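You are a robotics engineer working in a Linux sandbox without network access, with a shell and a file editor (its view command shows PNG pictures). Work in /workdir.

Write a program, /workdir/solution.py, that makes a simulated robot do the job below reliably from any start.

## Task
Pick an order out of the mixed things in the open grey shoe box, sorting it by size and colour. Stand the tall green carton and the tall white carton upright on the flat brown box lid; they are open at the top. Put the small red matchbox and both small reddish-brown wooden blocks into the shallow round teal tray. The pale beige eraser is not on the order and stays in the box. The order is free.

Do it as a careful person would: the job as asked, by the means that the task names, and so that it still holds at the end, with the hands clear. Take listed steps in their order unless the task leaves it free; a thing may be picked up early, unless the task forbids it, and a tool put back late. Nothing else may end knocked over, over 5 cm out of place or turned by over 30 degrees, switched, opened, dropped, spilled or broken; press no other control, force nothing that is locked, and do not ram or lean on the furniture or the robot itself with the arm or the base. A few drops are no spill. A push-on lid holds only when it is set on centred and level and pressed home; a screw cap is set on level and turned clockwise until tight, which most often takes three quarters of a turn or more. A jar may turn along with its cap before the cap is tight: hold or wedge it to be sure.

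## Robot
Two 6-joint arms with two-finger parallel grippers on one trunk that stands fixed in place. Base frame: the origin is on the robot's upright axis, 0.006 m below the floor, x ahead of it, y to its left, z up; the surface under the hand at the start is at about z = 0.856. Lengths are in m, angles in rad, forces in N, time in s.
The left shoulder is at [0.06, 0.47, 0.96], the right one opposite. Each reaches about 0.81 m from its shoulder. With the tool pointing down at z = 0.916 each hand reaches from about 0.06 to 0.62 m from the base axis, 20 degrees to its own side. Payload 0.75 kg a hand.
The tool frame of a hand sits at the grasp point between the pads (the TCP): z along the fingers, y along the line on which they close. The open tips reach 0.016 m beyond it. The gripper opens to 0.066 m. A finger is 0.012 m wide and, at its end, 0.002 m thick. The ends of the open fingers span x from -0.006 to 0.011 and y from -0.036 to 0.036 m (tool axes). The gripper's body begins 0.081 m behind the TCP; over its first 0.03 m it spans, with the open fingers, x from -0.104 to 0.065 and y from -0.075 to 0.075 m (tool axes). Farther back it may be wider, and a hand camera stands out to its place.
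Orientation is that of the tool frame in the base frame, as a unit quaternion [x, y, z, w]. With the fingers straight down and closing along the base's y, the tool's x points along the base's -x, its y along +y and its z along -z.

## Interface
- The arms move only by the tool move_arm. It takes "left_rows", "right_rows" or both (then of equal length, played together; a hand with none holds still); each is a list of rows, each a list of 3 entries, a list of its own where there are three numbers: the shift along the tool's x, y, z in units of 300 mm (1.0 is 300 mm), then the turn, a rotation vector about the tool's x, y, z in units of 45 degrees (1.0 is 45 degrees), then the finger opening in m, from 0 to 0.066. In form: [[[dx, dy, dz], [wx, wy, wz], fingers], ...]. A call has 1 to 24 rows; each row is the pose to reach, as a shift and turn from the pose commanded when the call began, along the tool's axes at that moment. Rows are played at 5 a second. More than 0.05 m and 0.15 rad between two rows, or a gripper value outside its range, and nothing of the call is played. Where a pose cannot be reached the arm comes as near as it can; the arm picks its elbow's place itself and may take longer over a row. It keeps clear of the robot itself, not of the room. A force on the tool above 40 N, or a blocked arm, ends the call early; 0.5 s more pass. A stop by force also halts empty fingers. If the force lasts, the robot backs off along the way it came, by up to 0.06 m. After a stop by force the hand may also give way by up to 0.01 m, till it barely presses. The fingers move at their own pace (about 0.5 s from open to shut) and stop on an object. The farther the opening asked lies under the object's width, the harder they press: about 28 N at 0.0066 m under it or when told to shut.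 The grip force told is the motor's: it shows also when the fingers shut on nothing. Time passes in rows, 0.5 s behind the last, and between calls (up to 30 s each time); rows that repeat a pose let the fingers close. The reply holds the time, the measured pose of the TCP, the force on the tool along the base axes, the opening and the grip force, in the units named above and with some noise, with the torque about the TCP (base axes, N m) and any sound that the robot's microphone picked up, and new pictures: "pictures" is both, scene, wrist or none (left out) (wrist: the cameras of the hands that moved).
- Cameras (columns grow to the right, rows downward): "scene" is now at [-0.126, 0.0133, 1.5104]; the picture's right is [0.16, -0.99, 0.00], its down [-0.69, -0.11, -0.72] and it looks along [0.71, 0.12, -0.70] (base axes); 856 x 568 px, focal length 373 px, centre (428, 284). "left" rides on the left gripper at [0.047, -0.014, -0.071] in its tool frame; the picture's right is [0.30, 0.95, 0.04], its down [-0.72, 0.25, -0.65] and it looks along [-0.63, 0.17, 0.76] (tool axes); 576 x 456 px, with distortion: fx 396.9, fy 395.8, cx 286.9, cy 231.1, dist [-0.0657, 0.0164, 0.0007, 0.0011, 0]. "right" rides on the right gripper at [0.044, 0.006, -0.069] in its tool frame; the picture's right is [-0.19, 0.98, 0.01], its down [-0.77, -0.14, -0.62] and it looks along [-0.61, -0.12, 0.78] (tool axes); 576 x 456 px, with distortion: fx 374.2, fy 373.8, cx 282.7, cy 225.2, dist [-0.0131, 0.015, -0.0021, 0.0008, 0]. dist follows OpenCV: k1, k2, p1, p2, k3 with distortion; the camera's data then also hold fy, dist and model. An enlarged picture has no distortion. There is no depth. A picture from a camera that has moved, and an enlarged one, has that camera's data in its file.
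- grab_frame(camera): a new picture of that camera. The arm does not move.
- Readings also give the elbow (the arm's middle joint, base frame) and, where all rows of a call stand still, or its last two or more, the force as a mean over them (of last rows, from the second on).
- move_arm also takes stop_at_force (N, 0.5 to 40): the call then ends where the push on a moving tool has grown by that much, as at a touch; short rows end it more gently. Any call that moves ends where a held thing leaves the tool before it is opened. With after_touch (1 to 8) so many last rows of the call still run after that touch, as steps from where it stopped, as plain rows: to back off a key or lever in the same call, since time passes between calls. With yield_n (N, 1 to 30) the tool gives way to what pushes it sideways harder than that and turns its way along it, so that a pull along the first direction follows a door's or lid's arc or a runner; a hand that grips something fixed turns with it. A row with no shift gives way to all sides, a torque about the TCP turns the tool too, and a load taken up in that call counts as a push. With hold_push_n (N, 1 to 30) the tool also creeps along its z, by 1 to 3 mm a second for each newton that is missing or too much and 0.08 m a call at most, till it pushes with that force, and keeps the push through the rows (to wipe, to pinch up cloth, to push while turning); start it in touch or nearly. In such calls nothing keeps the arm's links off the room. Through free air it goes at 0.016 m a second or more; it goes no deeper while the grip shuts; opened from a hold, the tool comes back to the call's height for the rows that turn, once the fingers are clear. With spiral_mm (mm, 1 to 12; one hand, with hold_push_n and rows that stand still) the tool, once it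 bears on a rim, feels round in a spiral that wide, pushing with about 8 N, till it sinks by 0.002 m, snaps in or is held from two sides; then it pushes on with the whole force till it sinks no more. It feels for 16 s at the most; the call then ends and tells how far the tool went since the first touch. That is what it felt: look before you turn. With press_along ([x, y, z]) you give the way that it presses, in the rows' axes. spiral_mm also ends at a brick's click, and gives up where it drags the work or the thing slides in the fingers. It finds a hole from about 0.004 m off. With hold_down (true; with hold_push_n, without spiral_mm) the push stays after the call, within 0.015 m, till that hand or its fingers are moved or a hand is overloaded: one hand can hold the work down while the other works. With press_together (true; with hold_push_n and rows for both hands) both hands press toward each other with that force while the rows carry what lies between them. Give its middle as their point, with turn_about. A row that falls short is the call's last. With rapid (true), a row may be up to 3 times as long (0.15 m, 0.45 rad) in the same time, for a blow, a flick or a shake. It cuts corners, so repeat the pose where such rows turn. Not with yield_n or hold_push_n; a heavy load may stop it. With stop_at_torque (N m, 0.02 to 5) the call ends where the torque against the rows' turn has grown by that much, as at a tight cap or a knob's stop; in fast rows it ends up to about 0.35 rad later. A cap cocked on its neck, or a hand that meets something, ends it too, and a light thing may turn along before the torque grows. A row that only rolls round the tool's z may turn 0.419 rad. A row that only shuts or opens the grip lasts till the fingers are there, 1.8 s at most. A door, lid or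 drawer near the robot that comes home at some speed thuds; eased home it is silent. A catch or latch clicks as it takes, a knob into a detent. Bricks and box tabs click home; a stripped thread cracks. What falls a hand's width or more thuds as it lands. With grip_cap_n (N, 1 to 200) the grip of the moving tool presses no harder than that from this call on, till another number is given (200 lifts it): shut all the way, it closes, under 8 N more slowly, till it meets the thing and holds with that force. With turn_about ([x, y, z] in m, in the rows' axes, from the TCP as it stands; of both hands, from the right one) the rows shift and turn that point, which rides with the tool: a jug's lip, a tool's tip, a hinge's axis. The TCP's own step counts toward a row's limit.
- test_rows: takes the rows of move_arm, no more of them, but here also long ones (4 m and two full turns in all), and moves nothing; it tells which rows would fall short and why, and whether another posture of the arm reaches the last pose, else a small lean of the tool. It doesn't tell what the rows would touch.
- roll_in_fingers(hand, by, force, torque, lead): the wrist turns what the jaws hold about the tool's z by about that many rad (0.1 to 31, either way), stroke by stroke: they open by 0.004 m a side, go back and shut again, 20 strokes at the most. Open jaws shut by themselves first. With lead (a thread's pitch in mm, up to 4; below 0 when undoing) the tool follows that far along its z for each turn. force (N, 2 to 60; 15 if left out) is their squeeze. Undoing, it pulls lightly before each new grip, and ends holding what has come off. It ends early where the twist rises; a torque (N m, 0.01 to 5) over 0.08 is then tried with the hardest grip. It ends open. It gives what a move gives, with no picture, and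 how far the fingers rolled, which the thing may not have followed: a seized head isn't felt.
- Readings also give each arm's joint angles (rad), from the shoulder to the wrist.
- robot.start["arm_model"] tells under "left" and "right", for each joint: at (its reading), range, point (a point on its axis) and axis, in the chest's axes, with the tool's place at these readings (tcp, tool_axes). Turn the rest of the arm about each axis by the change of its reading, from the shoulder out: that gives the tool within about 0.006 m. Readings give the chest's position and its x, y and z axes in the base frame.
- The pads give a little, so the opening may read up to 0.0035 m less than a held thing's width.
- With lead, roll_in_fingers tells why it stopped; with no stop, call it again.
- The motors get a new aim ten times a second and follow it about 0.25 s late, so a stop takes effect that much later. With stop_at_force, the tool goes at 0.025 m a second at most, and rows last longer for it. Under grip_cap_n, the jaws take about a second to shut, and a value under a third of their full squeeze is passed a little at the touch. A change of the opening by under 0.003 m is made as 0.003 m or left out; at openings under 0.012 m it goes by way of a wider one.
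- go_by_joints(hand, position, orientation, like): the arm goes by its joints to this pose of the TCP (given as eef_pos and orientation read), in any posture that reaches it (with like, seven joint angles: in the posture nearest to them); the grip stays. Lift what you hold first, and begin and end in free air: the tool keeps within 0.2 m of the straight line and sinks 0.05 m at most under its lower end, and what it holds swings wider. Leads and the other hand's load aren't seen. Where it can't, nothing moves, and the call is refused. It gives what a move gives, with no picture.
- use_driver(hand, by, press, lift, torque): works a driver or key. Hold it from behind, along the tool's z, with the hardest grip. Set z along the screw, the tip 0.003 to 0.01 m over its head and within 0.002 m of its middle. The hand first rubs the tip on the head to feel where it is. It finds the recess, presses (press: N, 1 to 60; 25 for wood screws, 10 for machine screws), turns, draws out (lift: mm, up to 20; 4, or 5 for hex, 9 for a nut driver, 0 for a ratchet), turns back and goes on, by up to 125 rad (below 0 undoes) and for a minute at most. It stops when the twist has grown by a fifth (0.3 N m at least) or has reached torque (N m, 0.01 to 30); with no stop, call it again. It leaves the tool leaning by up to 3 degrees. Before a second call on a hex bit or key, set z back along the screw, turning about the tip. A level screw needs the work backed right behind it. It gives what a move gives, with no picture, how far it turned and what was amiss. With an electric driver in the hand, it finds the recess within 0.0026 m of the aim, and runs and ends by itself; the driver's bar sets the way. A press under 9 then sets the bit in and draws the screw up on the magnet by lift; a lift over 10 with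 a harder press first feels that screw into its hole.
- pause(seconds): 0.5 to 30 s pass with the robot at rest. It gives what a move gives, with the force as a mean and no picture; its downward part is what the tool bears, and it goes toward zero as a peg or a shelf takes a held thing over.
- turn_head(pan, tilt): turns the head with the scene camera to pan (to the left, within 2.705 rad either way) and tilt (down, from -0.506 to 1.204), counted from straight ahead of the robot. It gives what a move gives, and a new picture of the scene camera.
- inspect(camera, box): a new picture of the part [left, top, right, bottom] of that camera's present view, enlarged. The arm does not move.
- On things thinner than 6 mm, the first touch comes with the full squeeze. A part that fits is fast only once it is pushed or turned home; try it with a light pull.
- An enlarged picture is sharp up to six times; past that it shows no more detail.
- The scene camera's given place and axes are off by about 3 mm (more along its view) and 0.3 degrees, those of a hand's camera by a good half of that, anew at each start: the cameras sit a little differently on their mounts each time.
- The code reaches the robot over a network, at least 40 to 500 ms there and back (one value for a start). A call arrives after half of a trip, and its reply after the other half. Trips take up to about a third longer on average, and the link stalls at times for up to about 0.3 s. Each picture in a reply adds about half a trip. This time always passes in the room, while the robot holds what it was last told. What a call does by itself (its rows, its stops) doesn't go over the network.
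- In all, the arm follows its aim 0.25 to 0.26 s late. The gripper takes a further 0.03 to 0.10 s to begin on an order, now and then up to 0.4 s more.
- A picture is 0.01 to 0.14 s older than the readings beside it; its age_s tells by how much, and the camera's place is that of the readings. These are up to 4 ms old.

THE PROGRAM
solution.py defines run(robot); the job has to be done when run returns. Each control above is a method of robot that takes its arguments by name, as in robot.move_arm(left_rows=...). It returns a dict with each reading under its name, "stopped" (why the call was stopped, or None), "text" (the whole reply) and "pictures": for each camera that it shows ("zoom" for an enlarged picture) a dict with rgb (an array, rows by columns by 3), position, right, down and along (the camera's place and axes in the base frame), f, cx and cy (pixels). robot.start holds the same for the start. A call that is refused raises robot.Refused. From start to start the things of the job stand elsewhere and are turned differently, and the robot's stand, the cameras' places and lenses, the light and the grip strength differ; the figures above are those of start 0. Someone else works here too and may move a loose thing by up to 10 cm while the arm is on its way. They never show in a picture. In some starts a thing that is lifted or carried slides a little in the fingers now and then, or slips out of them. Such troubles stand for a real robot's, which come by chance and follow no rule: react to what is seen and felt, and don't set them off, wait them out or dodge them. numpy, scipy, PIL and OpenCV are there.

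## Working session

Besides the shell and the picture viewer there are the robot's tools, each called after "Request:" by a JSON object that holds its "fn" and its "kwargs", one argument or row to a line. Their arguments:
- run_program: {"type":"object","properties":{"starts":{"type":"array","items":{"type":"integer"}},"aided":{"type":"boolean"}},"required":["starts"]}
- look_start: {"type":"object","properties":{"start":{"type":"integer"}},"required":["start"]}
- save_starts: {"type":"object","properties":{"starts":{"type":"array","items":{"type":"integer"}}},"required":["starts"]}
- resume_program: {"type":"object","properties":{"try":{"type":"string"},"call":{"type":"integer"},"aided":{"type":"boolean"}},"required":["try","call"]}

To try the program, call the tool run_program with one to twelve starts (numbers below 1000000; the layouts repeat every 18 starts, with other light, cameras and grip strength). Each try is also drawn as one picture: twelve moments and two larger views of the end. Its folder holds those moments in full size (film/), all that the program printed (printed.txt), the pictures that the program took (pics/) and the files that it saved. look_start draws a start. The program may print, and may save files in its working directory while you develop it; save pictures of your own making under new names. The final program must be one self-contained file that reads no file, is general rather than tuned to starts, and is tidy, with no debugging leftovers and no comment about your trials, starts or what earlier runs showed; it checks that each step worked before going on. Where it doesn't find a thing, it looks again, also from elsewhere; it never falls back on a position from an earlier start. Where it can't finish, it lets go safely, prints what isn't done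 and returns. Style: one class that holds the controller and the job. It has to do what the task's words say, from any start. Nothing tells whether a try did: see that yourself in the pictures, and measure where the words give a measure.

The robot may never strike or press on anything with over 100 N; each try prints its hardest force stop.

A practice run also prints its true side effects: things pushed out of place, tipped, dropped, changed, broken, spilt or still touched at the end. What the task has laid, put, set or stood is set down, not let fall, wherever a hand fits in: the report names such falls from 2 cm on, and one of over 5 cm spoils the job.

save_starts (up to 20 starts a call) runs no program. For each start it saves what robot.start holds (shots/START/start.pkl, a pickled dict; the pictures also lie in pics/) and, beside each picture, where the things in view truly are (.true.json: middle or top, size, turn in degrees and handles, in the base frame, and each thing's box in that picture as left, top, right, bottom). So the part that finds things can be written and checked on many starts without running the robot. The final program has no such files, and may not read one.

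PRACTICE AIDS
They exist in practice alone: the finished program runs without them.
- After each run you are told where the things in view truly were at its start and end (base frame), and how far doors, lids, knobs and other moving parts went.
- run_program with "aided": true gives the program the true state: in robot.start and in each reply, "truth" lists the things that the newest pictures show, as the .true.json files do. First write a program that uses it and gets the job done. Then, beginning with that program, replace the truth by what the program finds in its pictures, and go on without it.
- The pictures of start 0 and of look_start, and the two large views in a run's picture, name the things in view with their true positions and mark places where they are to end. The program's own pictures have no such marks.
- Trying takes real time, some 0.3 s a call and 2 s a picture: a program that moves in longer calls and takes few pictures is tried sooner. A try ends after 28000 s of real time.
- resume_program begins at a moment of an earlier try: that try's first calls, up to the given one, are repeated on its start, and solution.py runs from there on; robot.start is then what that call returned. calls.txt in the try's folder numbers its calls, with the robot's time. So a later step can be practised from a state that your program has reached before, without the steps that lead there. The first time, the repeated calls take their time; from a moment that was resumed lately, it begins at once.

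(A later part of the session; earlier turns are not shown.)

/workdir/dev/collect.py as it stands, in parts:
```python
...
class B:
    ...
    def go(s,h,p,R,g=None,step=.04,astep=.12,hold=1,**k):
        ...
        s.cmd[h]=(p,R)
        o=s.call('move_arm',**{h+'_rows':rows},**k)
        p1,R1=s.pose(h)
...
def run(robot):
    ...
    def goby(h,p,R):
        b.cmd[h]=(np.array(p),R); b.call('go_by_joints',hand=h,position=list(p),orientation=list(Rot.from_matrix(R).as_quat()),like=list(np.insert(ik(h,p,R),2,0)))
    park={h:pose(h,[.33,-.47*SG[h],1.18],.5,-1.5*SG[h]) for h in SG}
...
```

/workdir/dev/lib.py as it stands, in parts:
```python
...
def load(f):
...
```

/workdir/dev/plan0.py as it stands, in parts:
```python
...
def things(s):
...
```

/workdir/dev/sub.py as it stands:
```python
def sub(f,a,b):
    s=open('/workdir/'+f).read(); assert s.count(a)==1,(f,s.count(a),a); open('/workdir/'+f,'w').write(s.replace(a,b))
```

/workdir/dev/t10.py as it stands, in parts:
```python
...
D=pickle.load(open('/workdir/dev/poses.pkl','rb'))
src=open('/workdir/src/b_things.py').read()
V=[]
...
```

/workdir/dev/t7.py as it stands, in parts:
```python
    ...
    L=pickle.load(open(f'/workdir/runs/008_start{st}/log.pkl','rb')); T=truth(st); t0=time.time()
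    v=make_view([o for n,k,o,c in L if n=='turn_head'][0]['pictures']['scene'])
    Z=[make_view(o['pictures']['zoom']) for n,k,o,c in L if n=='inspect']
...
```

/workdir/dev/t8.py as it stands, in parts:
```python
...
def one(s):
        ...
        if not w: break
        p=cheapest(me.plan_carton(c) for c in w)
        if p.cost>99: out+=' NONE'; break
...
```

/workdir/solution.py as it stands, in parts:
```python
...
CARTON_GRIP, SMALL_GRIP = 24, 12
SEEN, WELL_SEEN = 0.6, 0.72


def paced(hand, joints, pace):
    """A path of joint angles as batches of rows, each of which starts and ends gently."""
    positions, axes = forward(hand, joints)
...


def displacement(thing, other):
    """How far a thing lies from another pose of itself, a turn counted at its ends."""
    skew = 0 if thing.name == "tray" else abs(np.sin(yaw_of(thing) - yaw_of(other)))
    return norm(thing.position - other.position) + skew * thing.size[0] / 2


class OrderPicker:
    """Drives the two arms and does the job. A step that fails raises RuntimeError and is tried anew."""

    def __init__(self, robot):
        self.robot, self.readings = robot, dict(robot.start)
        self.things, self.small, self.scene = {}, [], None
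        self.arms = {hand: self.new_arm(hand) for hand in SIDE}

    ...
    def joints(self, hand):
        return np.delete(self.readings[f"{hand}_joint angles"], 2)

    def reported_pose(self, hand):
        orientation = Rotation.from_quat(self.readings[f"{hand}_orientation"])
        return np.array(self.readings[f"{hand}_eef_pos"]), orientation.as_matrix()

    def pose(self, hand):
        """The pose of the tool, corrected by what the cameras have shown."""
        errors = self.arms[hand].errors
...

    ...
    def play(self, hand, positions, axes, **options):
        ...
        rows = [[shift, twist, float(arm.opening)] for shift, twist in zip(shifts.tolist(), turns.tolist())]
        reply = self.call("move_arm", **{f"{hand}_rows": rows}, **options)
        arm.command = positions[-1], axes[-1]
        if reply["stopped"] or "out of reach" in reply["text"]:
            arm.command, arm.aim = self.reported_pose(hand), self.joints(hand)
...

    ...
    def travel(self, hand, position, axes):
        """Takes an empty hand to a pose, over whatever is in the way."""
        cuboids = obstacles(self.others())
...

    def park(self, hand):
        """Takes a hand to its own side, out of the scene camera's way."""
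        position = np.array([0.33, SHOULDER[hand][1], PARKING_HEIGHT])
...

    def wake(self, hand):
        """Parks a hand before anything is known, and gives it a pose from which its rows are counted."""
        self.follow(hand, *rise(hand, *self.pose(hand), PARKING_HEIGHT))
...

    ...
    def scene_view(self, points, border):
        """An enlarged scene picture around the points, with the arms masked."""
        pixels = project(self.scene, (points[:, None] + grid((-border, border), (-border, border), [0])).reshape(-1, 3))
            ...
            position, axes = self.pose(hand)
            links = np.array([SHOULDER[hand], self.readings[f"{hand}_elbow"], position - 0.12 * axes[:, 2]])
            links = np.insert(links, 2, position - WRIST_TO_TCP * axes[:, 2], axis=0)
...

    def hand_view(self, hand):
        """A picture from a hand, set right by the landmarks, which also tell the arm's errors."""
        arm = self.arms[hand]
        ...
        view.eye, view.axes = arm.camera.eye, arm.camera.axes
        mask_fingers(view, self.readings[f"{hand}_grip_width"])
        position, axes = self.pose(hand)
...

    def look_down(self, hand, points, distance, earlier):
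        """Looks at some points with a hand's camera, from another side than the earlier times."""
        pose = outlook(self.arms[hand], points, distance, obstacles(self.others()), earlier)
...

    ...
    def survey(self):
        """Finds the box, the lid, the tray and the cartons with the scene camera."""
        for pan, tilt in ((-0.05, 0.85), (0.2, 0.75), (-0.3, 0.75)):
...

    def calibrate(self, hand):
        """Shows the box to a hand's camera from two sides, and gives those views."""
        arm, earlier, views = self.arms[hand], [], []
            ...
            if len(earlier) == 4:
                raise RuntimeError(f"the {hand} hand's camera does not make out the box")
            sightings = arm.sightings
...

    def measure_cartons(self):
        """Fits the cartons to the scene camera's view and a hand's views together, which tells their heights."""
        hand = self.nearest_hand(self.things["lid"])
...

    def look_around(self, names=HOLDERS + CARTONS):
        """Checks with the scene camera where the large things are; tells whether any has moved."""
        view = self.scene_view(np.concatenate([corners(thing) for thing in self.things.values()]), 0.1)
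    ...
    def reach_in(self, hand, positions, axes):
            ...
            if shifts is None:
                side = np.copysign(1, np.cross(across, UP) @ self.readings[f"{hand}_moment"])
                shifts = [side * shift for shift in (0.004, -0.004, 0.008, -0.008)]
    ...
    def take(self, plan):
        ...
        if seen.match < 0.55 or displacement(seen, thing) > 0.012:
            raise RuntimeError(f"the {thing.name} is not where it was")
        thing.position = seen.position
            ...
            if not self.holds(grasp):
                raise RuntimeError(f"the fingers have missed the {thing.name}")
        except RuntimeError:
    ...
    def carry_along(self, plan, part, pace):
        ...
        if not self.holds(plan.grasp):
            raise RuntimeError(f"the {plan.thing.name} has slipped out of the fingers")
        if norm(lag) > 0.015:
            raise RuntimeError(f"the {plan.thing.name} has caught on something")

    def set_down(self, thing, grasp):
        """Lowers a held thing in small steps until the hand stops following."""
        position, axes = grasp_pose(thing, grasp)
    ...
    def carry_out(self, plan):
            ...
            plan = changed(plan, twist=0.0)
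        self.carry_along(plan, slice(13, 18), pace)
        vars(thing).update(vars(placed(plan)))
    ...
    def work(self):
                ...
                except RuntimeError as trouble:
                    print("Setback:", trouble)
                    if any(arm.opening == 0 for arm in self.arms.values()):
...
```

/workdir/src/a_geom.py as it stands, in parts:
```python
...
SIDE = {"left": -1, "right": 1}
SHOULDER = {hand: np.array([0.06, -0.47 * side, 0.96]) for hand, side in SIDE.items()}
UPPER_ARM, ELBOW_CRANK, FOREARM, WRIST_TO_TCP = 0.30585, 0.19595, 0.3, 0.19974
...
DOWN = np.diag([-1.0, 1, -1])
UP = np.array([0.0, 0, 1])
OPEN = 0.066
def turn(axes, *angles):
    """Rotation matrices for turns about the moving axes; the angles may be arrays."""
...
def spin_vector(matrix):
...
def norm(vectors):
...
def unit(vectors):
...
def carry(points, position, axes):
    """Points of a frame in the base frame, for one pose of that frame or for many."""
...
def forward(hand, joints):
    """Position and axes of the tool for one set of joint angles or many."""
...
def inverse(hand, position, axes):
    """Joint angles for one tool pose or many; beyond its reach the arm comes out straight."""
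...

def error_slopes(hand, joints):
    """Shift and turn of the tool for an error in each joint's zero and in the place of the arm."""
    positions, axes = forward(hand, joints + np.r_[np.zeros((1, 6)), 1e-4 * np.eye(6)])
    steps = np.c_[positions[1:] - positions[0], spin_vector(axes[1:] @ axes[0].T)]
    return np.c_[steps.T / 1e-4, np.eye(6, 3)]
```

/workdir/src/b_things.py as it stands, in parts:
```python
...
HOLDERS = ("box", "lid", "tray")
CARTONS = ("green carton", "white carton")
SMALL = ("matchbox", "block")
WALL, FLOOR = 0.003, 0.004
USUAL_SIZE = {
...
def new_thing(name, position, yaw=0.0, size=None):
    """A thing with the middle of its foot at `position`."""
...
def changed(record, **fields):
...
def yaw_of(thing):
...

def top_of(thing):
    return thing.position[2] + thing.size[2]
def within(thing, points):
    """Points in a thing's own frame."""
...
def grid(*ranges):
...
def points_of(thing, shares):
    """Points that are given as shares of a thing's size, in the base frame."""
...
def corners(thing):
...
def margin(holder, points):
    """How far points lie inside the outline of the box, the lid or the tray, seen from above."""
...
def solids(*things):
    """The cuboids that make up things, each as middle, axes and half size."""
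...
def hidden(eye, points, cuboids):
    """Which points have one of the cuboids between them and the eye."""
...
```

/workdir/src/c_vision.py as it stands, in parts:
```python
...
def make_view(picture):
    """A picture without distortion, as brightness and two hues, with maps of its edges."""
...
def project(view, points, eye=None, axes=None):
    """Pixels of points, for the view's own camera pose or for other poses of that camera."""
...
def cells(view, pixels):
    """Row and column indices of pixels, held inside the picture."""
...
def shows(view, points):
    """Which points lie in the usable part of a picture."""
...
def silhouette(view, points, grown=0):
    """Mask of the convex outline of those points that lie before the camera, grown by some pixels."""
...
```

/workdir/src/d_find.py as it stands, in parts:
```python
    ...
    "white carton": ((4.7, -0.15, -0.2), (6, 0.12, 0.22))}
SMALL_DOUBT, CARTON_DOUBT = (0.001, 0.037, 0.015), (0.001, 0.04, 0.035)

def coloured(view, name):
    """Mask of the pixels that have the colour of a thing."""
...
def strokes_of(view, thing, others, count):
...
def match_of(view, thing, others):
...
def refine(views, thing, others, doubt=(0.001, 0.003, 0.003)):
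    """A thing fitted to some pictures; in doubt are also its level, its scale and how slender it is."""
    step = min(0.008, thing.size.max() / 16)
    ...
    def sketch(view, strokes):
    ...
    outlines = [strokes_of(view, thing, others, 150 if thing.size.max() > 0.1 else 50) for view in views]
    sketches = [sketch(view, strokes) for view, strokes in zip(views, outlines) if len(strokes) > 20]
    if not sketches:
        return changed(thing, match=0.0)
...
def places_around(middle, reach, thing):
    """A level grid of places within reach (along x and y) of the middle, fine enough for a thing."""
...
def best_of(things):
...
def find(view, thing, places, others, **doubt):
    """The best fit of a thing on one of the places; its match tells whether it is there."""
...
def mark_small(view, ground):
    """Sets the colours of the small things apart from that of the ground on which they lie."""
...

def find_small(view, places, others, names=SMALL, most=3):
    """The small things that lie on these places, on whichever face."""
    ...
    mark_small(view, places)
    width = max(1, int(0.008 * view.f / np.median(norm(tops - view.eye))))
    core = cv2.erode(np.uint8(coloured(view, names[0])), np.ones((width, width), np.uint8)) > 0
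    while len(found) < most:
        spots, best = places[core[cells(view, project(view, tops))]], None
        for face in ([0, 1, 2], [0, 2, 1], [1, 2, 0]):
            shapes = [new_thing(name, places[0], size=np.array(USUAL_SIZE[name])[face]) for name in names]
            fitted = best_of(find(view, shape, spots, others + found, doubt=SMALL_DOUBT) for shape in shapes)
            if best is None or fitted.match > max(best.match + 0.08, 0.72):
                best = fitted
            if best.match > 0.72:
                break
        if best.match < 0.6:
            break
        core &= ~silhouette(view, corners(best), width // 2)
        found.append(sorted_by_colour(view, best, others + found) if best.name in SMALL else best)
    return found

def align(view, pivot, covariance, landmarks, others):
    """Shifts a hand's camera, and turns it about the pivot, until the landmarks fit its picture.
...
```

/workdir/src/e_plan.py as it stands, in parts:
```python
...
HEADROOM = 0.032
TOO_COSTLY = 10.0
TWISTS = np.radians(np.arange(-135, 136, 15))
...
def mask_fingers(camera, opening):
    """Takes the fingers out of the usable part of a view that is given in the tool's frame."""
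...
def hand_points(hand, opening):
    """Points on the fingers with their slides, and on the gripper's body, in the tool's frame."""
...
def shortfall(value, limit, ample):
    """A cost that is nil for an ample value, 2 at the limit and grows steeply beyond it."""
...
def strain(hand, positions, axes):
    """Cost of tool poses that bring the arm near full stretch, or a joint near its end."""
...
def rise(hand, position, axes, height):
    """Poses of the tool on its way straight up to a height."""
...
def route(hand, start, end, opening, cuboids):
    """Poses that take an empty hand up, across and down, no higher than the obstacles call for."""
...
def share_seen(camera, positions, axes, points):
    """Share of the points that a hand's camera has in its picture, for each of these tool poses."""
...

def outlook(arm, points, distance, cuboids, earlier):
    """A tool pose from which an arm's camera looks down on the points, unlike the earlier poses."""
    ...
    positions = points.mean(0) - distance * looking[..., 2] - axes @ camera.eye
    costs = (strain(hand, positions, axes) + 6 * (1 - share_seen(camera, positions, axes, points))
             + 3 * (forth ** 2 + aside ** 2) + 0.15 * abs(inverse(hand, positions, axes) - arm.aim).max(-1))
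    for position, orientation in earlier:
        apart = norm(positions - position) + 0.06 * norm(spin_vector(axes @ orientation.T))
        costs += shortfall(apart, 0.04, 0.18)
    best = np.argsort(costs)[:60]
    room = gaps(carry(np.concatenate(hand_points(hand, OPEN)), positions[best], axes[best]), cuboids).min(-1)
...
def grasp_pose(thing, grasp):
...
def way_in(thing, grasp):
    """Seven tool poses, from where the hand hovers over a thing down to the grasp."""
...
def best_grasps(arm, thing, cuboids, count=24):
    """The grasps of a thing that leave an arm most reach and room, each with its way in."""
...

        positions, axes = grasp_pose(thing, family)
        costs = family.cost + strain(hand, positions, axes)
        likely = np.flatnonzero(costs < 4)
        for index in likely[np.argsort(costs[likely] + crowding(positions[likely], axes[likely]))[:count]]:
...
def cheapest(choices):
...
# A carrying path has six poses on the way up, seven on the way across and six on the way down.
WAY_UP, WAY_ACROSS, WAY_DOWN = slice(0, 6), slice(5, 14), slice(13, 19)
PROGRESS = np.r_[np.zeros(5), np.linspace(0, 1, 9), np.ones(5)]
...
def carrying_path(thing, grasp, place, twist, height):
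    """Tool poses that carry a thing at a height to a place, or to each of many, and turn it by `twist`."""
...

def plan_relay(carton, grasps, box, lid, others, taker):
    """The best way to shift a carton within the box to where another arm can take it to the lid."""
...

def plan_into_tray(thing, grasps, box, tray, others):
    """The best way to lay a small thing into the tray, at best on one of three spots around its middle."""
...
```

```bash
cd /workdir && cp -r src dev/src_v1 && cat > src/f_job.py <<'E'
# ---------------------------------------------------------------- the controller and the job

# How far each joint gives for each metre of the tool's lever, and how much more under a carton.
SAG, CARTON_SAG = np.array([[0, 0.0435, 0.017, 0.035, 0.025, 0], [0, 0.029, 0.011, 0.054, 0.036, 0]])
# How far friction holds each joint back; in the shoulder it grows with the load.
FRICTION = np.array([0.0023, 0, 0.007, 0.0013, 0.003, 0.0033])
# The doubt in each joint's zero, and in the place of an arm against the scene camera.
ARM_DOUBT = np.array([0.018, 0.018, 0.018, 0.04, 0.04, 0.05, 0.004, 0.004, 0.004])
PARKING_HEIGHT = 1.18
CARTON_GRIP, SMALL_GRIP = 24, 12
MOST_SETBACKS = 5


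def droop(hand, joints, drag, laden):
    """How far the joints come to rest from their command; `drag` tells which way each was last turned."""
    levers, friction = -error_slopes(hand, joints)[2, :6], FRICTION.copy()
    friction[1] = levers[1] * (0.05 if laden else 0.035)
    return levers * (SAG + laden * CARTON_SAG) - drag * friction


def paced(hand, joints, pace):
    """A path of joint angles as batches of rows, each of which starts and ends gently."""
    positions, axes = forward(hand, joints)
    steps = np.max([norm(np.diff(positions, axis=0)), 0.2 * abs(np.diff(joints, axis=0)).max(1),
                    0.3 * norm(spin_vector(axes[1:] @ np.swapaxes(axes[:-1], 1, 2)))], axis=0)
    marks = np.r_[0, np.cumsum(steps / pace + 1e-6)]
    count = int(np.ceil(marks[-1] / 19))
    rows = np.arange(int(np.ceil(marks[-1] / count)) + 3)
    speeds = np.minimum(np.minimum(rows, rows[::-1]) + 0.6, 3)
    return [np.array([np.interp(marks[-1] / count * (batch + np.cumsum(speeds) / speeds.sum()), marks, angles)
                      for angles in joints.T]).T for batch in range(count)]


class OrderPicker:
    """Drives the two arms and does the job. A step that fails raises RuntimeError and is tried anew."""

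    def __init__(self, robot):
        self.robot, self.readings = robot, dict(robot.start)
        self.things, self.small, self.scene = {}, [], None
        self.arms = {hand: self.new_arm(hand) for hand in SIDE}
        self.last_held_at = None

    def new_arm(self, hand):
        joints, (position, axes) = self.joints(hand), self.reported_pose(hand)
        camera = make_view(self.readings["pictures"][hand])
        camera.eye, camera.axes = (camera.eye - position) @ axes, axes.T @ camera.axes
        mask_fingers(camera, OPEN)
        return Record(hand=hand, camera=camera, command=forward(hand, joints - droop(hand, joints, 0, False)),
                      opening=OPEN, laden=False, drag=np.zeros(6), trail=[], failed_grasps=[],
                      errors=np.zeros(9), covariance=np.diag(ARM_DOUBT ** 2), sightings=0)

    # ------------------------------------------------------------ readings

    def call(self, control, **arguments):
        try:
            reply = getattr(self.robot, control)(**arguments)
        except self.robot.Refused as refusal:
            raise RuntimeError(f"{control} was refused: {refusal}") from refusal
        self.readings.update(reply)
        return reply

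    def joints(self, hand):
        return np.delete(self.readings[f"{hand}_joint angles"], 2)

    def reported_pose(self, hand):
        orientation = Rotation.from_quat(self.readings[f"{hand}_orientation"])
        return np.array(self.readings[f"{hand}_eef_pos"]), orientation.as_matrix()

    def pose(self, hand):
        """The pose of the tool, corrected by what the cameras have shown."""
        errors = self.arms[hand].errors
        position, axes = forward(hand, self.joints(hand) + errors[:6])
        return position + errors[6:], axes

    def grip_width(self, hand):
        return self.readings[f"{hand}_grip_width"]

    def holding(self, hand):
        return self.arms[hand].opening == 0 and self.grip_width(hand) > 0.007

    def others(self, thing=None):
        return [other for other in [*self.things.values(), *self.small] if other is not thing]

    # ------------------------------------------------------------ moving

    def play(self, hand, positions, axes, **options):
        """Sends poses of the tool, as the motors count them, in one call; tells why it ended early."""
        arm = self.arms[hand]
        origin, frame = arm.command
        shifts, turns = (positions - origin) @ frame / 0.3, spin_vector(frame.T @ axes) / (np.pi / 4)
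        rows = [[shift, twist, float(arm.opening)] for shift, twist in zip(shifts.tolist(), turns.tolist())]
        reply = self.call("move_arm", **{f"{hand}_rows": rows}, **options)
        stop = reply["stopped"] or ("out of reach" if "out of reach" in reply["text"] else None)
        arm.command = self.reported_pose(hand) if stop else (positions[-1], axes[-1])
        return stop

    def set_fingers(self, hand, opening, **options):
        arm = self.arms[hand]
        arm.opening = opening
        self.play(hand, *(np.array([part] * 2) for part in arm.command), **options)

    def drive(self, hand, path, pace, retries=3):
        """Takes the joints along a path, with commands that allow for sag and friction.

        On a stretched arm friction alone can read as a large force; it then goes on more slowly.
        """
        arm, aim = self.arms[hand], self.joints(hand)
        batches = paced(hand, np.r_[[aim], path], pace)
        for number, batch in enumerate(batches):
            commands = []
            for row in batch:
                arm.drag, aim = np.clip(arm.drag + np.clip((row - aim) / 0.004, -0.7, 0.7), -1, 1), row
                commands.append(row - droop(hand, row, arm.drag, arm.laden))
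            stop = self.play(hand, *forward(hand, np.array(commands)))
            reached = norm(batch - self.joints(hand)).argmin()
            arm.trail += list(batch[:reached + 1])
            if stop and retries and "force" in stop and self.joints(hand)[2] < 1.2:
                rest = np.concatenate([batch[reached:], *batches[number + 1:]])
                return self.drive(hand, rest, max(pace / 2, 0.005), retries - 1)
            if stop:
                raise RuntimeError(f"the {hand} arm stopped: {stop}")

    def follow(self, hand, positions, axes, pace=0.033):
        """Takes the tool through true poses, and gives its offset from the last."""
        errors = self.arms[hand].errors
        self.drive(hand, np.atleast_2d(inverse(hand, positions - errors[6:], axes)) - errors[:6], pace)
        return self.pose(hand)[0] - np.atleast_2d(positions)[-1]

    def travel(self, hand, position, axes):
        """Takes an empty hand to a pose, over whatever is in the way."""
        cuboids = obstacles(self.others())
        for other in set(SIDE) - {hand}:
            tcp, frame = self.pose(other)
            cuboids.append((tcp - 0.11 * frame[:, 2], frame, np.array([0.1, 0.08, 0.13])))
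        self.follow(hand, *route(hand, self.pose(hand), (position, axes), self.arms[hand].opening, cuboids))

    def park(self, hand):
        """Takes a hand to its own side, out of the scene camera's way."""
        position = np.array([0.33, SHOULDER[hand][1], PARKING_HEIGHT])
        if norm(self.pose(hand)[0] - position) > 0.03:
            self.travel(hand, position, turn("YZ", -0.5, -1.5 * SIDE[hand]) @ DOWN)

    def clear_hands(self):
        for hand in SIDE:
            self.park(hand)

    def wake(self, hand):
        """Parks a hand before anything is known, and gives it a pose from which its rows are counted."""
        self.follow(hand, *rise(hand, *self.pose(hand), PARKING_HEIGHT))
        self.park(hand)
        position, axes = self.arms[hand].command
        self.call("go_by_joints", hand=hand, position=position.tolist(), like=self.readings[f"{hand}_joint angles"],
                  orientation=Rotation.from_matrix(axes).as_quat().tolist())

    # ------------------------------------------------------------ pictures

    def scene_view(self, points, border):
        """An enlarged scene picture around the points, with the arms masked."""
        points = (points[:, None] + grid((-border, border), (-border, border), [0])).reshape(-1, 3)
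        pixels = project(self.scene, points)
        box = np.clip([pixels.min(0), pixels.max(0)], 0, self.scene.usable.shape[::-1]).astype(int)
        view = make_view(self.call("inspect", camera="scene", box=box.ravel().tolist())["pictures"]["zoom"])
        for hand, arm in self.arms.items():
            position, axes = self.pose(hand)
            links = np.array([SHOULDER[hand], self.readings[f"{hand}_elbow"],
                              position - WRIST_TO_TCP * axes[:, 2], position - 0.12 * axes[:, 2]])
            parts = [(links[at:at + 2, None] + grid(*[(-0.026, 0.026)] * 3)).reshape(-1, 3) for at in range(3)]
            for part in parts + [carry(cloud, position, axes) for cloud in hand_points(hand, arm.opening)]:
                view.usable[silhouette(view, part)] = 0
        return view

    def hand_view(self, hand):
        """A picture from a hand, set right by the landmarks, which also tell the arm's errors."""
        arm = self.arms[hand]
        self.set_fingers(hand, arm.opening, pictures="wrist")
        view = changed(make_view(self.readings["pictures"][hand]), eye=arm.camera.eye, axes=arm.camera.axes)
        mask_fingers(view, self.grip_width(hand))
        position, axes = self.pose(hand)
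        view.eye, view.axes = position + axes @ view.eye, axes @ view.axes
        slopes = error_slopes(hand, self.joints(hand) + arm.errors[:6])
        covariance = arm.covariance + np.diag([0] * 6 + [0.002 ** 2] * 3) + np.diag(ARM_DOUBT / 12) ** 2
        if not arm.sightings:
            covariance = np.linalg.inv(np.linalg.inv(covariance) + slopes[:3].T @ slopes[:3] / 0.007 ** 2)
        wobble = 0.008 * np.r_[np.cross(np.eye(3), position - points_of(self.things["box"], UP / 2)).T, np.eye(3)]
        expected = slopes @ covariance @ slopes.T + wobble @ wobble.T
        aligned, step, rest, score = align(view, position, expected, [self.things[name] for name in HOLDERS],
                                           [self.things[name] for name in CARTONS])
        if score < 0.5:
            return view
        gain = covariance @ slopes.T @ np.linalg.inv(expected)
        arm.errors, arm.covariance = arm.errors + gain @ step, covariance - gain @ (expected - rest) @ gain.T
        arm.sightings += 1
        return aligned

    def look_down(self, hand, points, distance, earlier):
        """Looks at some points with a hand's camera, from another side than the earlier times."""
        earlier.append(outlook(self.arms[hand], points, distance, obstacles(self.others()), earlier))
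        self.arms[hand].opening = OPEN
        self.travel(hand, *earlier[-1])
        return self.hand_view(hand)

    def calibrate(self, hand):
        """Shows the box to a hand's camera from two sides, and gives those views."""
        arm, earlier, views = self.arms[hand], [], []
        rim = points_of(self.things["box"], grid(*[np.linspace(-0.55, 0.55, 5)] * 2, [1]))
        self.clear_hands()
        while len(views) < 2:
            if len(earlier) == 4:
                raise RuntimeError(f"the {hand} hand's camera does not make out the box")
            sightings = arm.sightings
            view = self.look_down(hand, rim, 0.31, earlier)
            if arm.sightings > sightings:
                views.append(view)
        return views

    # ------------------------------------------------------------ finding the things

    def nearest_hand(self, name):
        return min(SIDE, key=lambda hand: norm(SHOULDER[hand] - self.things[name].position))

    def places_on(self, name, thing):
        """The places where a thing can stand in the box, on the lid or in the tray."""
        holder = self.things[name]
        level = holder.size[2] if name == "lid" else FLOOR
        places = places_around(holder.position + level * UP, (0.2, 0.2), thing)
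        return places[margin(holder, places) > 0.35 * thing.size.min()]

    def places_on_table(self, thing, reach):
        """The free places of the table around the spot where something was last held."""
        places = places_around(np.r_[self.last_held_at[:2], self.things["box"].position[2]], reach, thing)
        return places[np.all([margin(self.things[name], places) < -0.005 for name in HOLDERS], axis=0)]

    def survey(self, pan, tilt):
        """Finds the box, the lid, the tray and the cartons with the scene camera."""
        self.scene = make_view(self.call("turn_head", pan=pan, tilt=tilt)["pictures"]["scene"])
        box = new_thing("box", [0.42, 0, 0.85])
        box = find(self.scene, box, places_around(box.position, (0.22, 0.5), box), [], doubt=(0.012, 0, 0))
        close = self.scene_view(corners(box) + 0.04 * UP, 0.07)
        found = [refine([close], box, [], (0.005, 0, 0))]
        for name in ("lid", "tray"):
            thing = new_thing(name, found[0].position)
            thing = find(self.scene, thing, places_around(thing.position, (0.22, 0.7), thing), found)
            found.append(refine([self.scene_view(corners(thing), 0.08)], thing, found))
        for thing in found:
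            if thing.match < SEEN:
                raise RuntimeError(f"the {thing.name} is not found")
        self.things = dict(zip(HOLDERS, found))
        self.last_held_at = (self.things["box"].position + self.things["tray"].position) / 2
        for name in CARTONS:
            carton = new_thing(name, box.position)
            self.things[name] = find(close, carton, self.places_on("box", carton), self.others(), doubt=CARTON_DOUBT)

    def measure_cartons(self):
        """Fits the cartons to the scene camera's view and a hand's views together, which tells their heights."""
        views = [self.scene_view(corners(self.things["box"]) + 0.04 * UP, 0.07)]
        views += self.calibrate(self.nearest_hand("lid"))
        for name in CARTONS * 2:
            self.things[name] = refine(views, self.things[name], self.others(self.things[name]), CARTON_DOUBT)

    def relocate(self, view, name):
        """Looks for a large thing anew if a picture does not show it in its place; tells whether it has moved."""
        thing = self.things[name]
        others = [other for other in self.things.values() if other is not thing]
        thing.match = match_of(view, thing, others)
        if thing.match > WELL_SEEN:
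            return False
        grounds = [places_around(thing.position, (0.14, 0.14), thing)]
        if name in CARTONS:
            grounds = [self.places_on("box", thing), self.places_on("lid", thing),
                       self.places_on_table(thing, (0.15, 0.15))]
        found = best_of(find(view, thing, places, others) for places in grounds)
        if found.match < max(SEEN, thing.match + 0.05):
            return False
        self.things[name] = found
        return displacement(found, thing) > 0.015

    def look_around(self, held=None):
        """Checks with the scene camera where the large things are; tells whether any has moved."""
        view = self.scene_view(np.concatenate([corners(thing) for thing in self.things.values()]), 0.1)
        return any([self.relocate(view, name) for name, thing in self.things.items() if thing is not held])

    def seek_carton(self, name):
        """Looks with the hands' cameras for a carton that the scene camera does not make out."""
        for holder in ("lid", "box"):
            if self.things[name].match < SEEN:
                points = self.places_on(holder, self.things[name])[::7] + 0.12 * UP
                self.relocate(self.look_down(self.nearest_hand("lid"), points, 0.31, []), name)

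    def scan(self, hand, places, expected):
        """The small things on some places, seen by a hand from as many sides as it takes to find those expected."""
        large, earlier, found, unseen = list(self.things.values()), [], [], places[::29] + 0.02 * UP
        while len(unseen) and len(earlier) < 3 and len(ordered(found)) < expected:
            view = self.look_down(hand, unseen, 0.29, earlier)
            found += find_small(view, places, large + found, SMALL, expected - len(ordered(found)))
            if len(found) == len(ordered(found)):
                found += find_small(view, places, large + found, ("eraser",), 1)
            missed = ~shows(view, unseen) | hidden(view.eye, unseen, solids(*large))
            unseen = unseen[missed] if missed.sum() > 5 else unseen
        return found

    def take_stock(self):
        """Finds the small things: in the tray, then in the box, and on the table if none is left there."""
        hand, block, large = self.nearest_hand("tray"), new_thing("block", UP), list(self.things.values())
        in_tray = self.places_on("tray", block)
        self.small = find_small(self.scene_view(corners(self.things["tray"]), 0.06), in_tray, large)
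        if len(self.small) == SMALL_COUNT:
            return
        if not self.arms[hand].sightings:
            self.calibrate(hand)
        self.small = self.small + self.scan(hand, self.places_on("box", block), SMALL_COUNT - len(self.small))
        if self.waiting_small():
            return
        self.small = max(self.small_in_tray(), ordered(self.scan(hand, in_tray, SMALL_COUNT)), key=len)
        if len(self.small) == SMALL_COUNT:
            return
        self.small = self.small + self.scan(hand, self.places_on_table(block, (0.14, 0.14)), 1)
        if not self.waiting_small():
            self.clear_hands()
            places = self.places_on_table(block, (0.18, 0.28))
            self.small += find_small(self.scene_view(places[::7], 0.03), places, large, SMALL, 1)

    # ------------------------------------------------------------ handling

    def plan_delivery(self, thing, grasps, others):
        box, lid, tray = (self.things[name] for name in HOLDERS)
        if thing.name in CARTONS:
            return plan_onto_lid(thing, grasps, box, lid, others)
        return plan_into_tray(thing, grasps, box, tray, others)

    def plan_next(self, things, holder, relay_cost):
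        """The best move for one of the things: to its holder, or within the box to where that is easier."""
        taker, choices = self.arms[self.nearest_hand(holder)], []
        for thing in things:
            others = self.others(thing)
            grasps = [grasp for arm in self.arms.values() for grasp in best_grasps(arm, thing, obstacles(others))]
            choices.append((thing, grasps, others))
        best = cheapest(self.plan_delivery(*choice) for choice in choices)
        for thing, grasps, others in choices if best.cost > relay_cost + 1 else []:
            for relay in plan_relays(thing, grasps, self.things["box"], others, taker.hand):
                if relay.cost + relay_cost + 0.5 < best.cost:
                    onward = best_grasps(taker, placed(relay), obstacles(others))
                    relay.cost += relay_cost + self.plan_delivery(placed(relay), onward, others).cost
                    best = cheapest([best, relay])
        if best.cost > TOO_COSTLY:
            raise RuntimeError(f"nothing is found that a hand can take to the {holder}")
        return best

    def hover(self, thing, grasp):
        """Takes a hand over a thing, and sets the thing's pose by a last look from there."""
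        positions, axes = way_in(thing, grasp)
        self.arms[grasp.hand].opening = grasp.opening
        self.travel(grasp.hand, positions[0], axes[0])
        seen = find_again(self.hand_view(grasp.hand), thing, self.others(thing))
        if seen.match < 0.55 or displacement(seen, thing) > 0.016:
            raise RuntimeError(f"the {thing.name} is not where it was")
        thing.position = seen.position
        thing.axes = turn("Z", yaw_of(thing) + np.arctan(np.tan(yaw_of(seen) - yaw_of(thing))))

    def reach_in(self, thing, grasp):
        """Lowers the open fingers around a thing in steps; if one lands on something, tries further aside."""
        hand, (positions, axes) = grasp.hand, way_in(thing, grasp)
        across, outward = axes[-1][:, 1], unit(positions[0] - positions[-1])
        step, aside, shifts = 1, 0.0, None
        while step < len(positions):
            moment = np.array(self.readings[f"{hand}_moment"])
            if self.follow(hand, positions[step] + aside * across, axes[step], 0.009) @ outward < 0.008:
                step += 1
                continue
            if shifts is None:
                side = np.copysign(1, np.cross(across, UP) @ (self.readings[f"{hand}_moment"] - moment))
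                shifts = [side * shift for shift in (0.004, -0.004, 0.008, -0.008)]
            if not shifts:
                raise RuntimeError(f"the fingers do not get down around the {thing.name}")
            step, aside = max(step - 2, 0), shifts.pop(0)

    def take(self, thing, grasp):
        hand = grasp.hand
        self.hover(thing, grasp)
        try:
            self.reach_in(thing, grasp)
            self.set_fingers(hand, 0, grip_cap_n=CARTON_GRIP if thing.name in CARTONS else SMALL_GRIP)
            if not self.holding(hand) or abs(self.grip_width(hand) - grasp.width) > 0.01:
                raise RuntimeError(f"the fingers have missed the {thing.name}")
        except RuntimeError:
            self.let_go(thing, grasp)
            raise
        self.arms[hand].laden, self.arms[hand].trail = thing.name in CARTONS, [self.joints(hand)]

    def carry_along(self, plan, part, pace):
        hand = plan.grasp.hand
        positions, axes = carrying_path(plan.thing, plan.grasp, plan.place, plan.twist, plan.height)
        lag = self.follow(hand, positions[part], axes[part], pace)
        if not self.holding(hand):
            raise RuntimeError(f"the {plan.thing.name} has slipped out of the fingers")
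        if norm(lag[:2]) > 0.012 or lag[2] < -0.02:
            raise RuntimeError(f"the {plan.thing.name} has caught on something")

    def deliver(self, plan):
        """Carries a held thing to just above its place, planning anew if things have moved; gives the last plan."""
        thing, pace = plan.thing, 0.018 if plan.thing.name in CARTONS else 0.025
        for _ in range(4):
            plan = changed(plan, thing=changed(thing))
            self.carry_along(plan, slice(0, 2), 0.008)
            self.carry_along(plan, slice(2, WAY_UP.stop), pace)
            for part, lift in ((WAY_ACROSS, plan.height - plan.place[2]), (WAY_DOWN, 0.025)):
                self.carry_along(plan, part, pace)
                thing.position, thing.axes = plan.place + lift * UP, placed(plan).axes
                if self.look_around(thing):
                    break
            else:
                return plan
            self.small = []
            plan = self.plan_delivery(thing, [plan.grasp], self.others(thing))
            if plan.cost > TOO_COSTLY:
                break
        raise RuntimeError(f"no place is found for the {thing.name}")

    def set_down(self, thing, grasp):
        """Lowers a held thing in small steps until the hand stops following."""
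        position, axes = grasp_pose(thing, grasp)
        for height in np.arange(0.012, -0.045, -0.005):
            lag = self.follow(grasp.hand, position + height * UP, axes, 0.006)
            if lag[2] > (0.007 if thing.name in CARTONS else 0.005):
                return

    def let_go(self, thing, grasp):
        """Stops pressing, opens the fingers where they are, and draws them out the way they came in."""
        hand, arm = grasp.hand, self.arms[grasp.hand]
        arm.laden, arm.drag = False, np.zeros(6)
        try:
            position, axes = self.pose(hand)
            self.follow(hand, position + (0.002 if thing.name in SMALL else 0) * UP, axes)
        finally:
            self.set_fingers(hand, min(OPEN, max(grasp.opening, self.grip_width(hand) + 0.006)))
        positions, axes = way_in(thing, grasp)
        self.follow(hand, positions[::-1] + self.pose(hand)[0] - positions[-1], axes[::-1], 0.015)

    def carry_out(self, plan):
        """Takes a thing and sets it down as planned; if that cannot be done, puts it back."""
        thing, grasp, arm = plan.thing, plan.grasp, self.arms[plan.grasp.hand]
        if not arm.sightings:
            self.calibrate(arm.hand)
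        arm.failed_grasps.append(grasp_pose(thing, grasp))
        self.take(thing, grasp)
        rest = changed(thing)
        try:
            rest = placed(self.deliver(plan))
            arm.failed_grasps.pop()
        except RuntimeError:
            if self.holding(arm.hand):
                self.drive(arm.hand, arm.trail[::-1], 0.015)
            raise
        finally:
            self.last_held_at = self.pose(arm.hand)[0]
            thing.position, thing.axes = rest.position, rest.axes
            self.release(thing, grasp)

    def release(self, thing, grasp):
        """Sets a thing down and lets go of it, if it is still in the fingers."""
        if self.holding(grasp.hand):
            try:
                self.set_down(thing, grasp)
            finally:
                self.let_go(thing, grasp)
        self.arms[grasp.hand].laden = False

    # ------------------------------------------------------------ the job

    def waiting_cartons(self):
        return [carton for carton in map(self.things.get, CARTONS)
                if carton.match < SEEN or margin(self.things["lid"], corners(carton)).min() < 0]

    def small_in_tray(self):
        return [thing for thing in ordered(self.small) if margin(self.things["tray"], thing.position) > 0]

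    def waiting_small(self):
        return [thing for thing in ordered(self.small) if margin(self.things["tray"], thing.position) <= 0]

    def next_carton(self):
        """Makes one move with a carton; tells whether both were standing on the lid."""
        for name in CARTONS:
            self.seek_carton(name)
        waiting = self.waiting_cartons()
        if waiting:
            self.carry_out(self.plan_next([carton for carton in waiting if carton.match >= SEEN], "lid", 2))
        return not waiting

    def next_small(self):
        """Makes one move with a small thing; tells whether all were lying in the tray."""
        self.take_stock()
        done = len(self.small_in_tray()) == SMALL_COUNT
        if not done:
            self.carry_out(self.plan_next(self.waiting_small(), "tray", 6))
        return done

    def prepare(self):
        """Parks the hands and finds the large things, with the head turned another way at each try."""
        for pan, tilt in ((-0.05, 0.85), (0.2, 0.75), (-0.3, 0.75), (0.0, 0.95)):
            try:
                for hand in SIDE:
                    self.wake(hand)
                self.survey(pan, tilt)
                self.measure_cartons()
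                return True
            except RuntimeError as trouble:
                print("Setback:", trouble)
        return False

    def repeat(self, step):
        """Repeats a step until it finds its part of the job done, or has failed too often."""
        setbacks = 0
        for _ in range(3 * MOST_SETBACKS):
            for action in (step, self.step_back):
                try:
                    if action():
                        return
                except RuntimeError as trouble:
                    print("Setback:", trouble)
                    setbacks += 1
            if setbacks >= MOST_SETBACKS:
                return

    def step_back(self):
        self.clear_hands()
        self.look_around()

    def work(self):
        """Does both parts of the job, checks both again, and says what is left."""
        if not self.prepare():
            print("Not done: nothing was moved, as the box, the lid and the tray were not made out.")
            return
        for step in (self.next_carton, self.next_small) * 2:
            self.repeat(step)
        self.repeat(lambda: self.clear_hands() or True)
        left = [f"the {carton.name} is not seen on the lid" for carton in self.waiting_cartons()]
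        if len(self.small_in_tray()) < SMALL_COUNT:
            left.append(f"only {len(self.small_in_tray())} of the {SMALL_COUNT} small things are seen in the tray")
        print("Not done: " + "; ".join(left) + "." if left else "The order is complete.")


def run(robot):
    OrderPicker(robot).work()
E
python3 - <<'E'
exec(open('/workdir/dev/sub.py').read())
sub('src/a_geom.py','''], -1)

def error_slopes''','''], -1)


def error_slopes''')
sub('src/b_things.py','SMALL = ("matchbox", "block")\n','SMALL, SMALL_COUNT = ("matchbox", "block"), 3\n')
sub('src/b_things.py','''def top_of(thing):''','''def displacement(thing, other):
    """How far a thing lies from another pose of itself, a turn counted at its ends."""
    skew = 0 if thing.name == "tray" else abs(np.sin(yaw_of(thing) - yaw_of(other)))
    return norm(thing.position - other.position) + skew * thing.size[0] / 2


def ordered(things):
    """Those of the small things that are on the order."""
    return [thing for thing in things if thing.name in SMALL]


def top_of(thing):''')
sub('src/d_find.py','SMALL_DOUBT, CARTON_DOUBT =','SEEN, WELL_SEEN = 0.6, 0.72\nSMALL_DOUBT, CARTON_DOUBT =')
sub('src/d_find.py','''    sketches = [sketch(view, strokes) for view, strokes in zip(views, outlines) if len(strokes) > 20]
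''','''    outlines = [strokes[np.repeat(shows(view, points_of(thing, strokes[::2])), 2)]
                for view, strokes in zip(views, outlines)]
    sketches = [sketch(view, strokes) for view, strokes in zip(views, outlines) if len(strokes) > 20]
''')
sub('src/d_find.py','names=SMALL, most=3):','names=SMALL, most=SMALL_COUNT):')
sub('src/d_find.py','''    width = max(1, int(0.008 * view.f / np.median(norm(tops - view.eye))))
    core = cv2.erode(np.uint8(coloured(view, names[0])), np.ones((width, width), np.uint8)) > 0
    while len(found) < most:
        spots, best = places[core[cells(view, project(view, tops))]], None
''','''    width = max(2, int(0.006 * view.f / np.median(norm(tops - view.eye))))
    core = cv2.erode(coloured(view, names[0]) & view.usable, np.ones((width, width)))
    while len(found) < most:
        for thing in others + found:
            if thing.size.max() < 0.1:
                core[silhouette(view, corners(thing), width // 2)] = 0
        near = cv2.dilate(core, np.ones((4 * width, 4 * width))) > 0
        spots, best = places[near[cells(view, project(view, tops))]], None
''')
sub('src/d_find.py','''max(best.match + 0.08, 0.72):''','''max(best.match + 0.08, WELL_SEEN):''')
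sub('src/d_find.py','''best.match > 0.72:''','''best.match > WELL_SEEN:''')
sub('src/d_find.py','''best.match < 0.6:''','''best.match < SEEN:''')
sub('src/d_find.py','''        core &= ~silhouette(view, corners(best), width // 2)
''','')
sub('src/d_find.py','''def align(view''','''def find_again(view, thing, others):
    """A thing as a close view shows it: in its place, unless it fits clearly better nearby."""
    places = places_around(thing.position, (0.06, 0.06), thing)
    if thing.name in SMALL:
        mark_small(view, places[shows(view, places)] if shows(view, places).any() else places)
    seen, rival = refine([view], thing, others), find(view, thing, places, others)
    return rival if rival.match > seen.match + 0.08 else seen


def align(view''')
s=open('/workdir/src/e_plan.py').read()
a=s.index('def plan_relay('); b=s.index('def plan_into_tray')
s=s[:a]+'''def plan_relays(thing, grasps, box, others, taker):
    """For each turn, the best way to shift a thing within the box toward the hand that is to take it on."""
    spots = grid((-0.025, 0, 0.025), np.linspace(-0.1, 0.1, 11) * (1 if thing.name in CARTONS else 0.6), [FLOOR])
    distances = norm(spots - within(box, SHOULDER[taker]))
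    costs = (15 if thing.name in CARTONS else 2) * (distances - distances.min())
    plans = [plan_move(thing, grasps, box, spots, costs, thing.position[2] + HEADROOM, obstacles(others), [twist])
             for twist in TWISTS]
    return sorted((plan for plan in plans if plan.cost < TOO_COSTLY), key=lambda plan: plan.cost)


'''+s[b:]
open('/workdir/src/e_plan.py','w').write(s)
sub('src/e_plan.py','slice(13, 19)','slice(13, 18)')
sub('src/e_plan.py','TOO_COSTLY = 10.0','TOO_COSTLY = 16.0')
sub('src/e_plan.py','''def outlook(arm''','''def pose_gaps(positions, axes, pose):
    """How far tool poses are from another one, a turn counted at the fingers' length."""
    return norm(positions - pose[0]) + 0.06 * norm(spin_vector(axes @ pose[1].T))


def outlook(arm''')
sub('src/e_plan.py','''    costs = (strain(hand, positions, axes) + 6 * (1 - share_seen(camera, positions, axes, points))
             + 3 * (forth ** 2 + aside ** 2) + 0.15 * abs(inverse(hand, positions, axes) - arm.aim).max(-1))
    for position, orientation in earlier:
        apart = norm(positions - position) + 0.06 * norm(spin_vector(axes @ orientation.T))
        costs += shortfall(apart, 0.04, 0.18)
''','''    way = abs(inverse(hand, positions, axes) - inverse(hand, *arm.command)).max(-1)
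    costs = (strain(hand, positions, axes) + 6 * (1 - share_seen(camera, positions, axes, points))
             + 3 * (forth ** 2 + aside ** 2) + 0.15 * way
             + sum(shortfall(pose_gaps(positions, axes, pose), 0.04, 0.18) for pose in earlier))
''')
sub('src/e_plan.py','''        positions, axes = grasp_pose(thing, family)
''','''        positions, axes = grasp_pose(thing, family)
        family.cost += sum(shortfall(pose_gaps(positions, axes, pose), -0.01, 0.03) for pose in arm.failed_grasps)
''')
sub('src/e_plan.py','likely = np.flatnonzero(costs < 4)','likely = np.flatnonzero(costs < 5)')
E
cat > dev/tail.py <<'E'


# ================= DEV TAIL
import time as _t, pickle as _pk, traceback as _tb, builtins as _b
np.set_printoptions(precision=1,suppress=True,linewidth=220)
_S=Record(n=0,me=None,k=0,log=[],view=None)
def _p(*a):
    with open('log.txt','a') as f: _b.print(f'[{_S.n:3d} {_S.me.readings["time_s"]:3.0f}]',*a,file=f)
def print(*a,**k):
    _b.print(f'[{_S.n}]',*[str(x)[:90] if 'Traceback' not in str(x) else x for x in a],flush=True); _p('PRINT',*a)
def _mm(x): return np.rint(np.asarray(x)*1000).astype(int)
def _d(t): return f'{t.name}{_mm(t.position)} y{np.degrees(yaw_of(t)):.0f} s{_mm(t.size)} m{t.match:.2f}'
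def _pd(p):
    if p.cost>99: return 'none'
    g=p.grasp
    return f'{p.cost:.1f} {g.hand} {p.thing.name} g{g.cost:.1f} w{g.width*1000:.0f}/{g.opening*1000:.0f} {np.rint(Rotation.from_matrix(g.axes@DOWN).as_euler("ZXY",degrees=True)).astype(int)} off{_mm(g.offset)} back{_mm(g.back)} -> {p.holder.name}{_mm(p.place)} tw{np.degrees(p.twist):.0f}'
def _save(v,ts,tag):
    im=v.rgb[...,::-1].copy(); im[v.usable==0]=im[v.usable==0]//2+np.uint8([60,0,0])
    for t in ts:
        for a in project(v,points_of(t,strokes_of(v,t,[o for o in ts if o is not t],150 if t.size.max()>.1 else 40)))[::2]:
            if abs(a).max()<3000: cv2.circle(im,(int(a[0]*16),int(a[1]*16)),16,(255,0,255),-1,cv2.LINE_AA,4)
    cv2.imwrite(f'v{_S.n:03d}_{tag}.jpg',im)
def _wrap(name,after):
    f=getattr(OrderPicker,name)
    def g(self,*a,**k):
        _S.me=self; r=f(self,*a,**k); after(self,r,*a,**k); return r
    setattr(OrderPicker,name,g)
def _gw(name,after):
    f=globals()[name]
    def g(*a,**k):
        r=f(*a,**k); after(r,*a,**k); return r
    globals()[name]=g
def _call(s,r,c,**k):
    _S.n+=1
    ex=[l for l in r['text'].split('\n') if not l.startswith(('left_','right_','time_s','chest','head','stops so')) and 'joints allow' not in l and 'pics/' not in l]
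    if c in('move_arm','pause') and (ex or r['stopped']): _p('TEXT',ex,[s.joints(h).round(2).tolist() for h in SIDE if h+'_rows' in k])
_wrap('call',_call)
def _follow(s,r,h,P,A,pace=.033):
    if pace<.03 or norm(r)>.008: _p(' ',h[0],_mm(s.pose(h)[0]),'lag',_mm(r),'F',np.rint(s.readings[h+'_contact_force']).astype(int),'M',round(float(np.cross(s.pose(h)[1][:,1],UP)@s.readings[h+'_moment']),2),'w',_mm(s.readings[h+'_grip_width']))
_wrap('follow',_follow)
_wrap('set_fingers',lambda s,r,h,o,**k:'pictures' in k or _p('  fingers',h,round(o,3),s.readings[h+'_grip_width'],s.readings[h+'_finger_force']))
def _keep(s,r,*a,**k):
    _S.view=r
    _pk.dump(dict(png=cv2.imencode('.png',r.rgb)[1],f=r.f,centre=r.centre,eye=r.eye,axes=r.axes,usable=cv2.imencode('.png',r.usable)[1],things=s.things,small=s.small,
        poses={h:s.pose(h) for h in SIDE},errors={h:s.arms[h].errors for h in SIDE},widths={h:s.readings[h+'_grip_width'] for h in SIDE}),open(f'd{_S.n:03d}_{a[0] if isinstance(a[0],str) else "scene"}.pkl','wb'))
def _play(s,r,h,P,A,**k):
    r=s.readings
    _S.log.append(dict(n=_S.n,hand=h,cmd=inverse(h,P[-1],A[-1]),q=s.joints(h),laden=s.arms[h].laden,drag=s.arms[h].drag,F=r[h+'_contact_force'],M=r[h+'_moment'],w=r[h+'_grip_width'],opening=s.arms[h].opening))
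_wrap('play',_play)
_wrap('scene_view',_keep); _wrap('hand_view',_keep)
_gw('align',lambda r,*a:_p('  align',_mm(r[1]),f'{r[3]:.2f}'))
_gw('find_again',lambda r,v,t,o:(_p('again',_d(r),'shift',_mm(r.position-t.position)),_save(v,o+[r],'again')))
_gw('find_small',lambda r,v,p,o,*a:(_p('small:',*map(_d,r)),_save(v,o+r,'small')))
_wrap('survey',lambda s,r,*a:[_p('survey',_d(t)) for t in s.things.values()])
_wrap('measure_cartons',lambda s,r:[_p('measured',_d(s.things[n])) for n in CARTONS])
_wrap('calibrate',lambda s,r,h:(_p('calibrated',h,_mm(s.arms[h].errors)),[_save(v,s.others(),f'cal{i}') for i,v in enumerate(r)]))
_wrap('look_around',lambda s,r,*a:(_p('around',r,*[_d(t) if r else f'{t.match:.2f}' for t in s.things.values()]),_save(_S.view,list(s.things.values()),'around')))
_wrap('plan_next',lambda s,r,*a:_p('PLAN',_pd(r)))
def run(robot):
    t0=_t.time()
    try: OrderPicker(robot).work()
    except Exception: print(_tb.format_exc())
    _pk.dump(_S.log,open('moves.pkl','wb'))
    _p('END real',round(_t.time()-t0),'cpu',round(_t.process_time()))
E
sed -i 's/p=cheapest(me.plan_carton(c) for c in w)/p=me.plan_next(w,"lid",2)/' dev/t8.py; bash dev/build.sh; OMP_NUM_THREADS=1 python3 dev/t8.py
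```

```text
1510 solution.py
 0 | l g>l c3.3 t12,3 tw15 el1.21,1.13,1.14 | l w>l c0.5 t48,0 tw0 el1.41,1.18,1.19 6s
 1 | l g>l c0.7 t36,0 tw15 el1.66,1.21,1.32 | l w>l c0.5 t42,0 tw0 el1.24,1.16,1.17 3s
 2 | l g>l c1.1 t42,0 tw0 el1.22,1.15,1.17 | r w>b c3.2 t36,0 tw0 el1.61,1.54,1.32 | r w>l c0.6 t54,0 tw45 el1.57,1.21,1.17 6s
 3 | l g>l c0.7 t42,0 tw0 el1.23,1.15,1.17 | l w>l c1.4 t66,0 tw15 el1.12,1.08,1.18 4s
 4 | l g>l c5.0 t36,3 tw0 el1.08,1.01,1.16 | r w>b c3.1 t54,0 tw-15 el1.71,1.65,1.18 | l w>l c0.5 t48,0 tw15 el1.42,1.19,1.19 10s
 5 | l g>l c1.0 t12,0 tw0 el1.29,1.14,1.16 | l w>l c0.6 t54,0 tw0 el1.24,1.17,1.19 3s
 6 | l g>l c3.0 t30,3 tw0 el1.11,1.04,1.16 | r w>b c2.8 t30,0 tw0 el1.45,1.37,1.18 | l w>l c0.6 t42,0 tw0 el1.19,1.14,1.18 14s
 7 | l g>l c0.7 t36,0 tw0 el1.28,1.14,1.16 | r w>b c2.9 t36,0 tw0 el1.57,1.50,1.22 | l w>l c0.4 t36,0 tw0 el1.22,1.16,1.17 6s
 8 | l g>l c0.6 t36,0 tw30 el1.66,1.20,1.25 | l w>l c0.3 t42,0 tw15 el1.62,1.24,1.34 2s
 9 | l g>l c0.5 t30,0 tw0 el1.60,1.19,1.24 | l w>l c0.7 t48,0 tw0 el1.17,1.13,1.19 3s
10 | l g>l c2.1 t30,3 tw0 el1.21,1.14,1.16 | l w>l c1.0 t60,0 tw15 el1.22,1.17,1.18 3s
11 | l g>l c0.8 t66,0 tw0 el1.27,1.17,1.20 | r w>l c0.9 t48,0 tw30 el1.88,1.49,1.12 2s
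12 | l g>l c0.4 t36,0 tw0 el1.31,1.16,1.18 | r w>b c2.5 t24,0 tw0 el1.56,1.48,1.22 | l w>l c0.4 t48,0 tw0 el1.22,1.18,1.19 6s
13 | l g>l c0.7 t30,0 tw15 el1.25,1.14,1.15 | l w>l c0.7 t54,0 tw15 el1.17,1.13,1.18 3s
14 | l g>l c0.5 t42,0 tw0 el1.29,1.16,1.18 | r w>b c2.7 t24,0 tw0 el1.52,1.44,1.21 | l w>l c0.6 t54,0 tw0 el1.21,1.17,1.18 6s
15 | l g>l c0.3 t12,0 tw15 el1.44,1.15,1.17 | l w>l c0.2 t24,0 tw0 el1.38,1.16,1.18 3s
16 | l g>l c0.6 t36,0 tw0 el1.26,1.15,1.17 | r w>b c2.9 t36,0 tw-15 el1.52,1.45,1.20 | l w>l c0.4 t54,0 tw0 el1.31,1.18,1.20 5s
17 | l g>l c0.6 t48,0 tw0 el1.23,1.15,1.17 | r w>b c3.5 t24,0 tw-30 el1.68,1.59,1.20 | l w>l c0.7 t48,0 tw15 el1.20,1.15,1.17 6s
```

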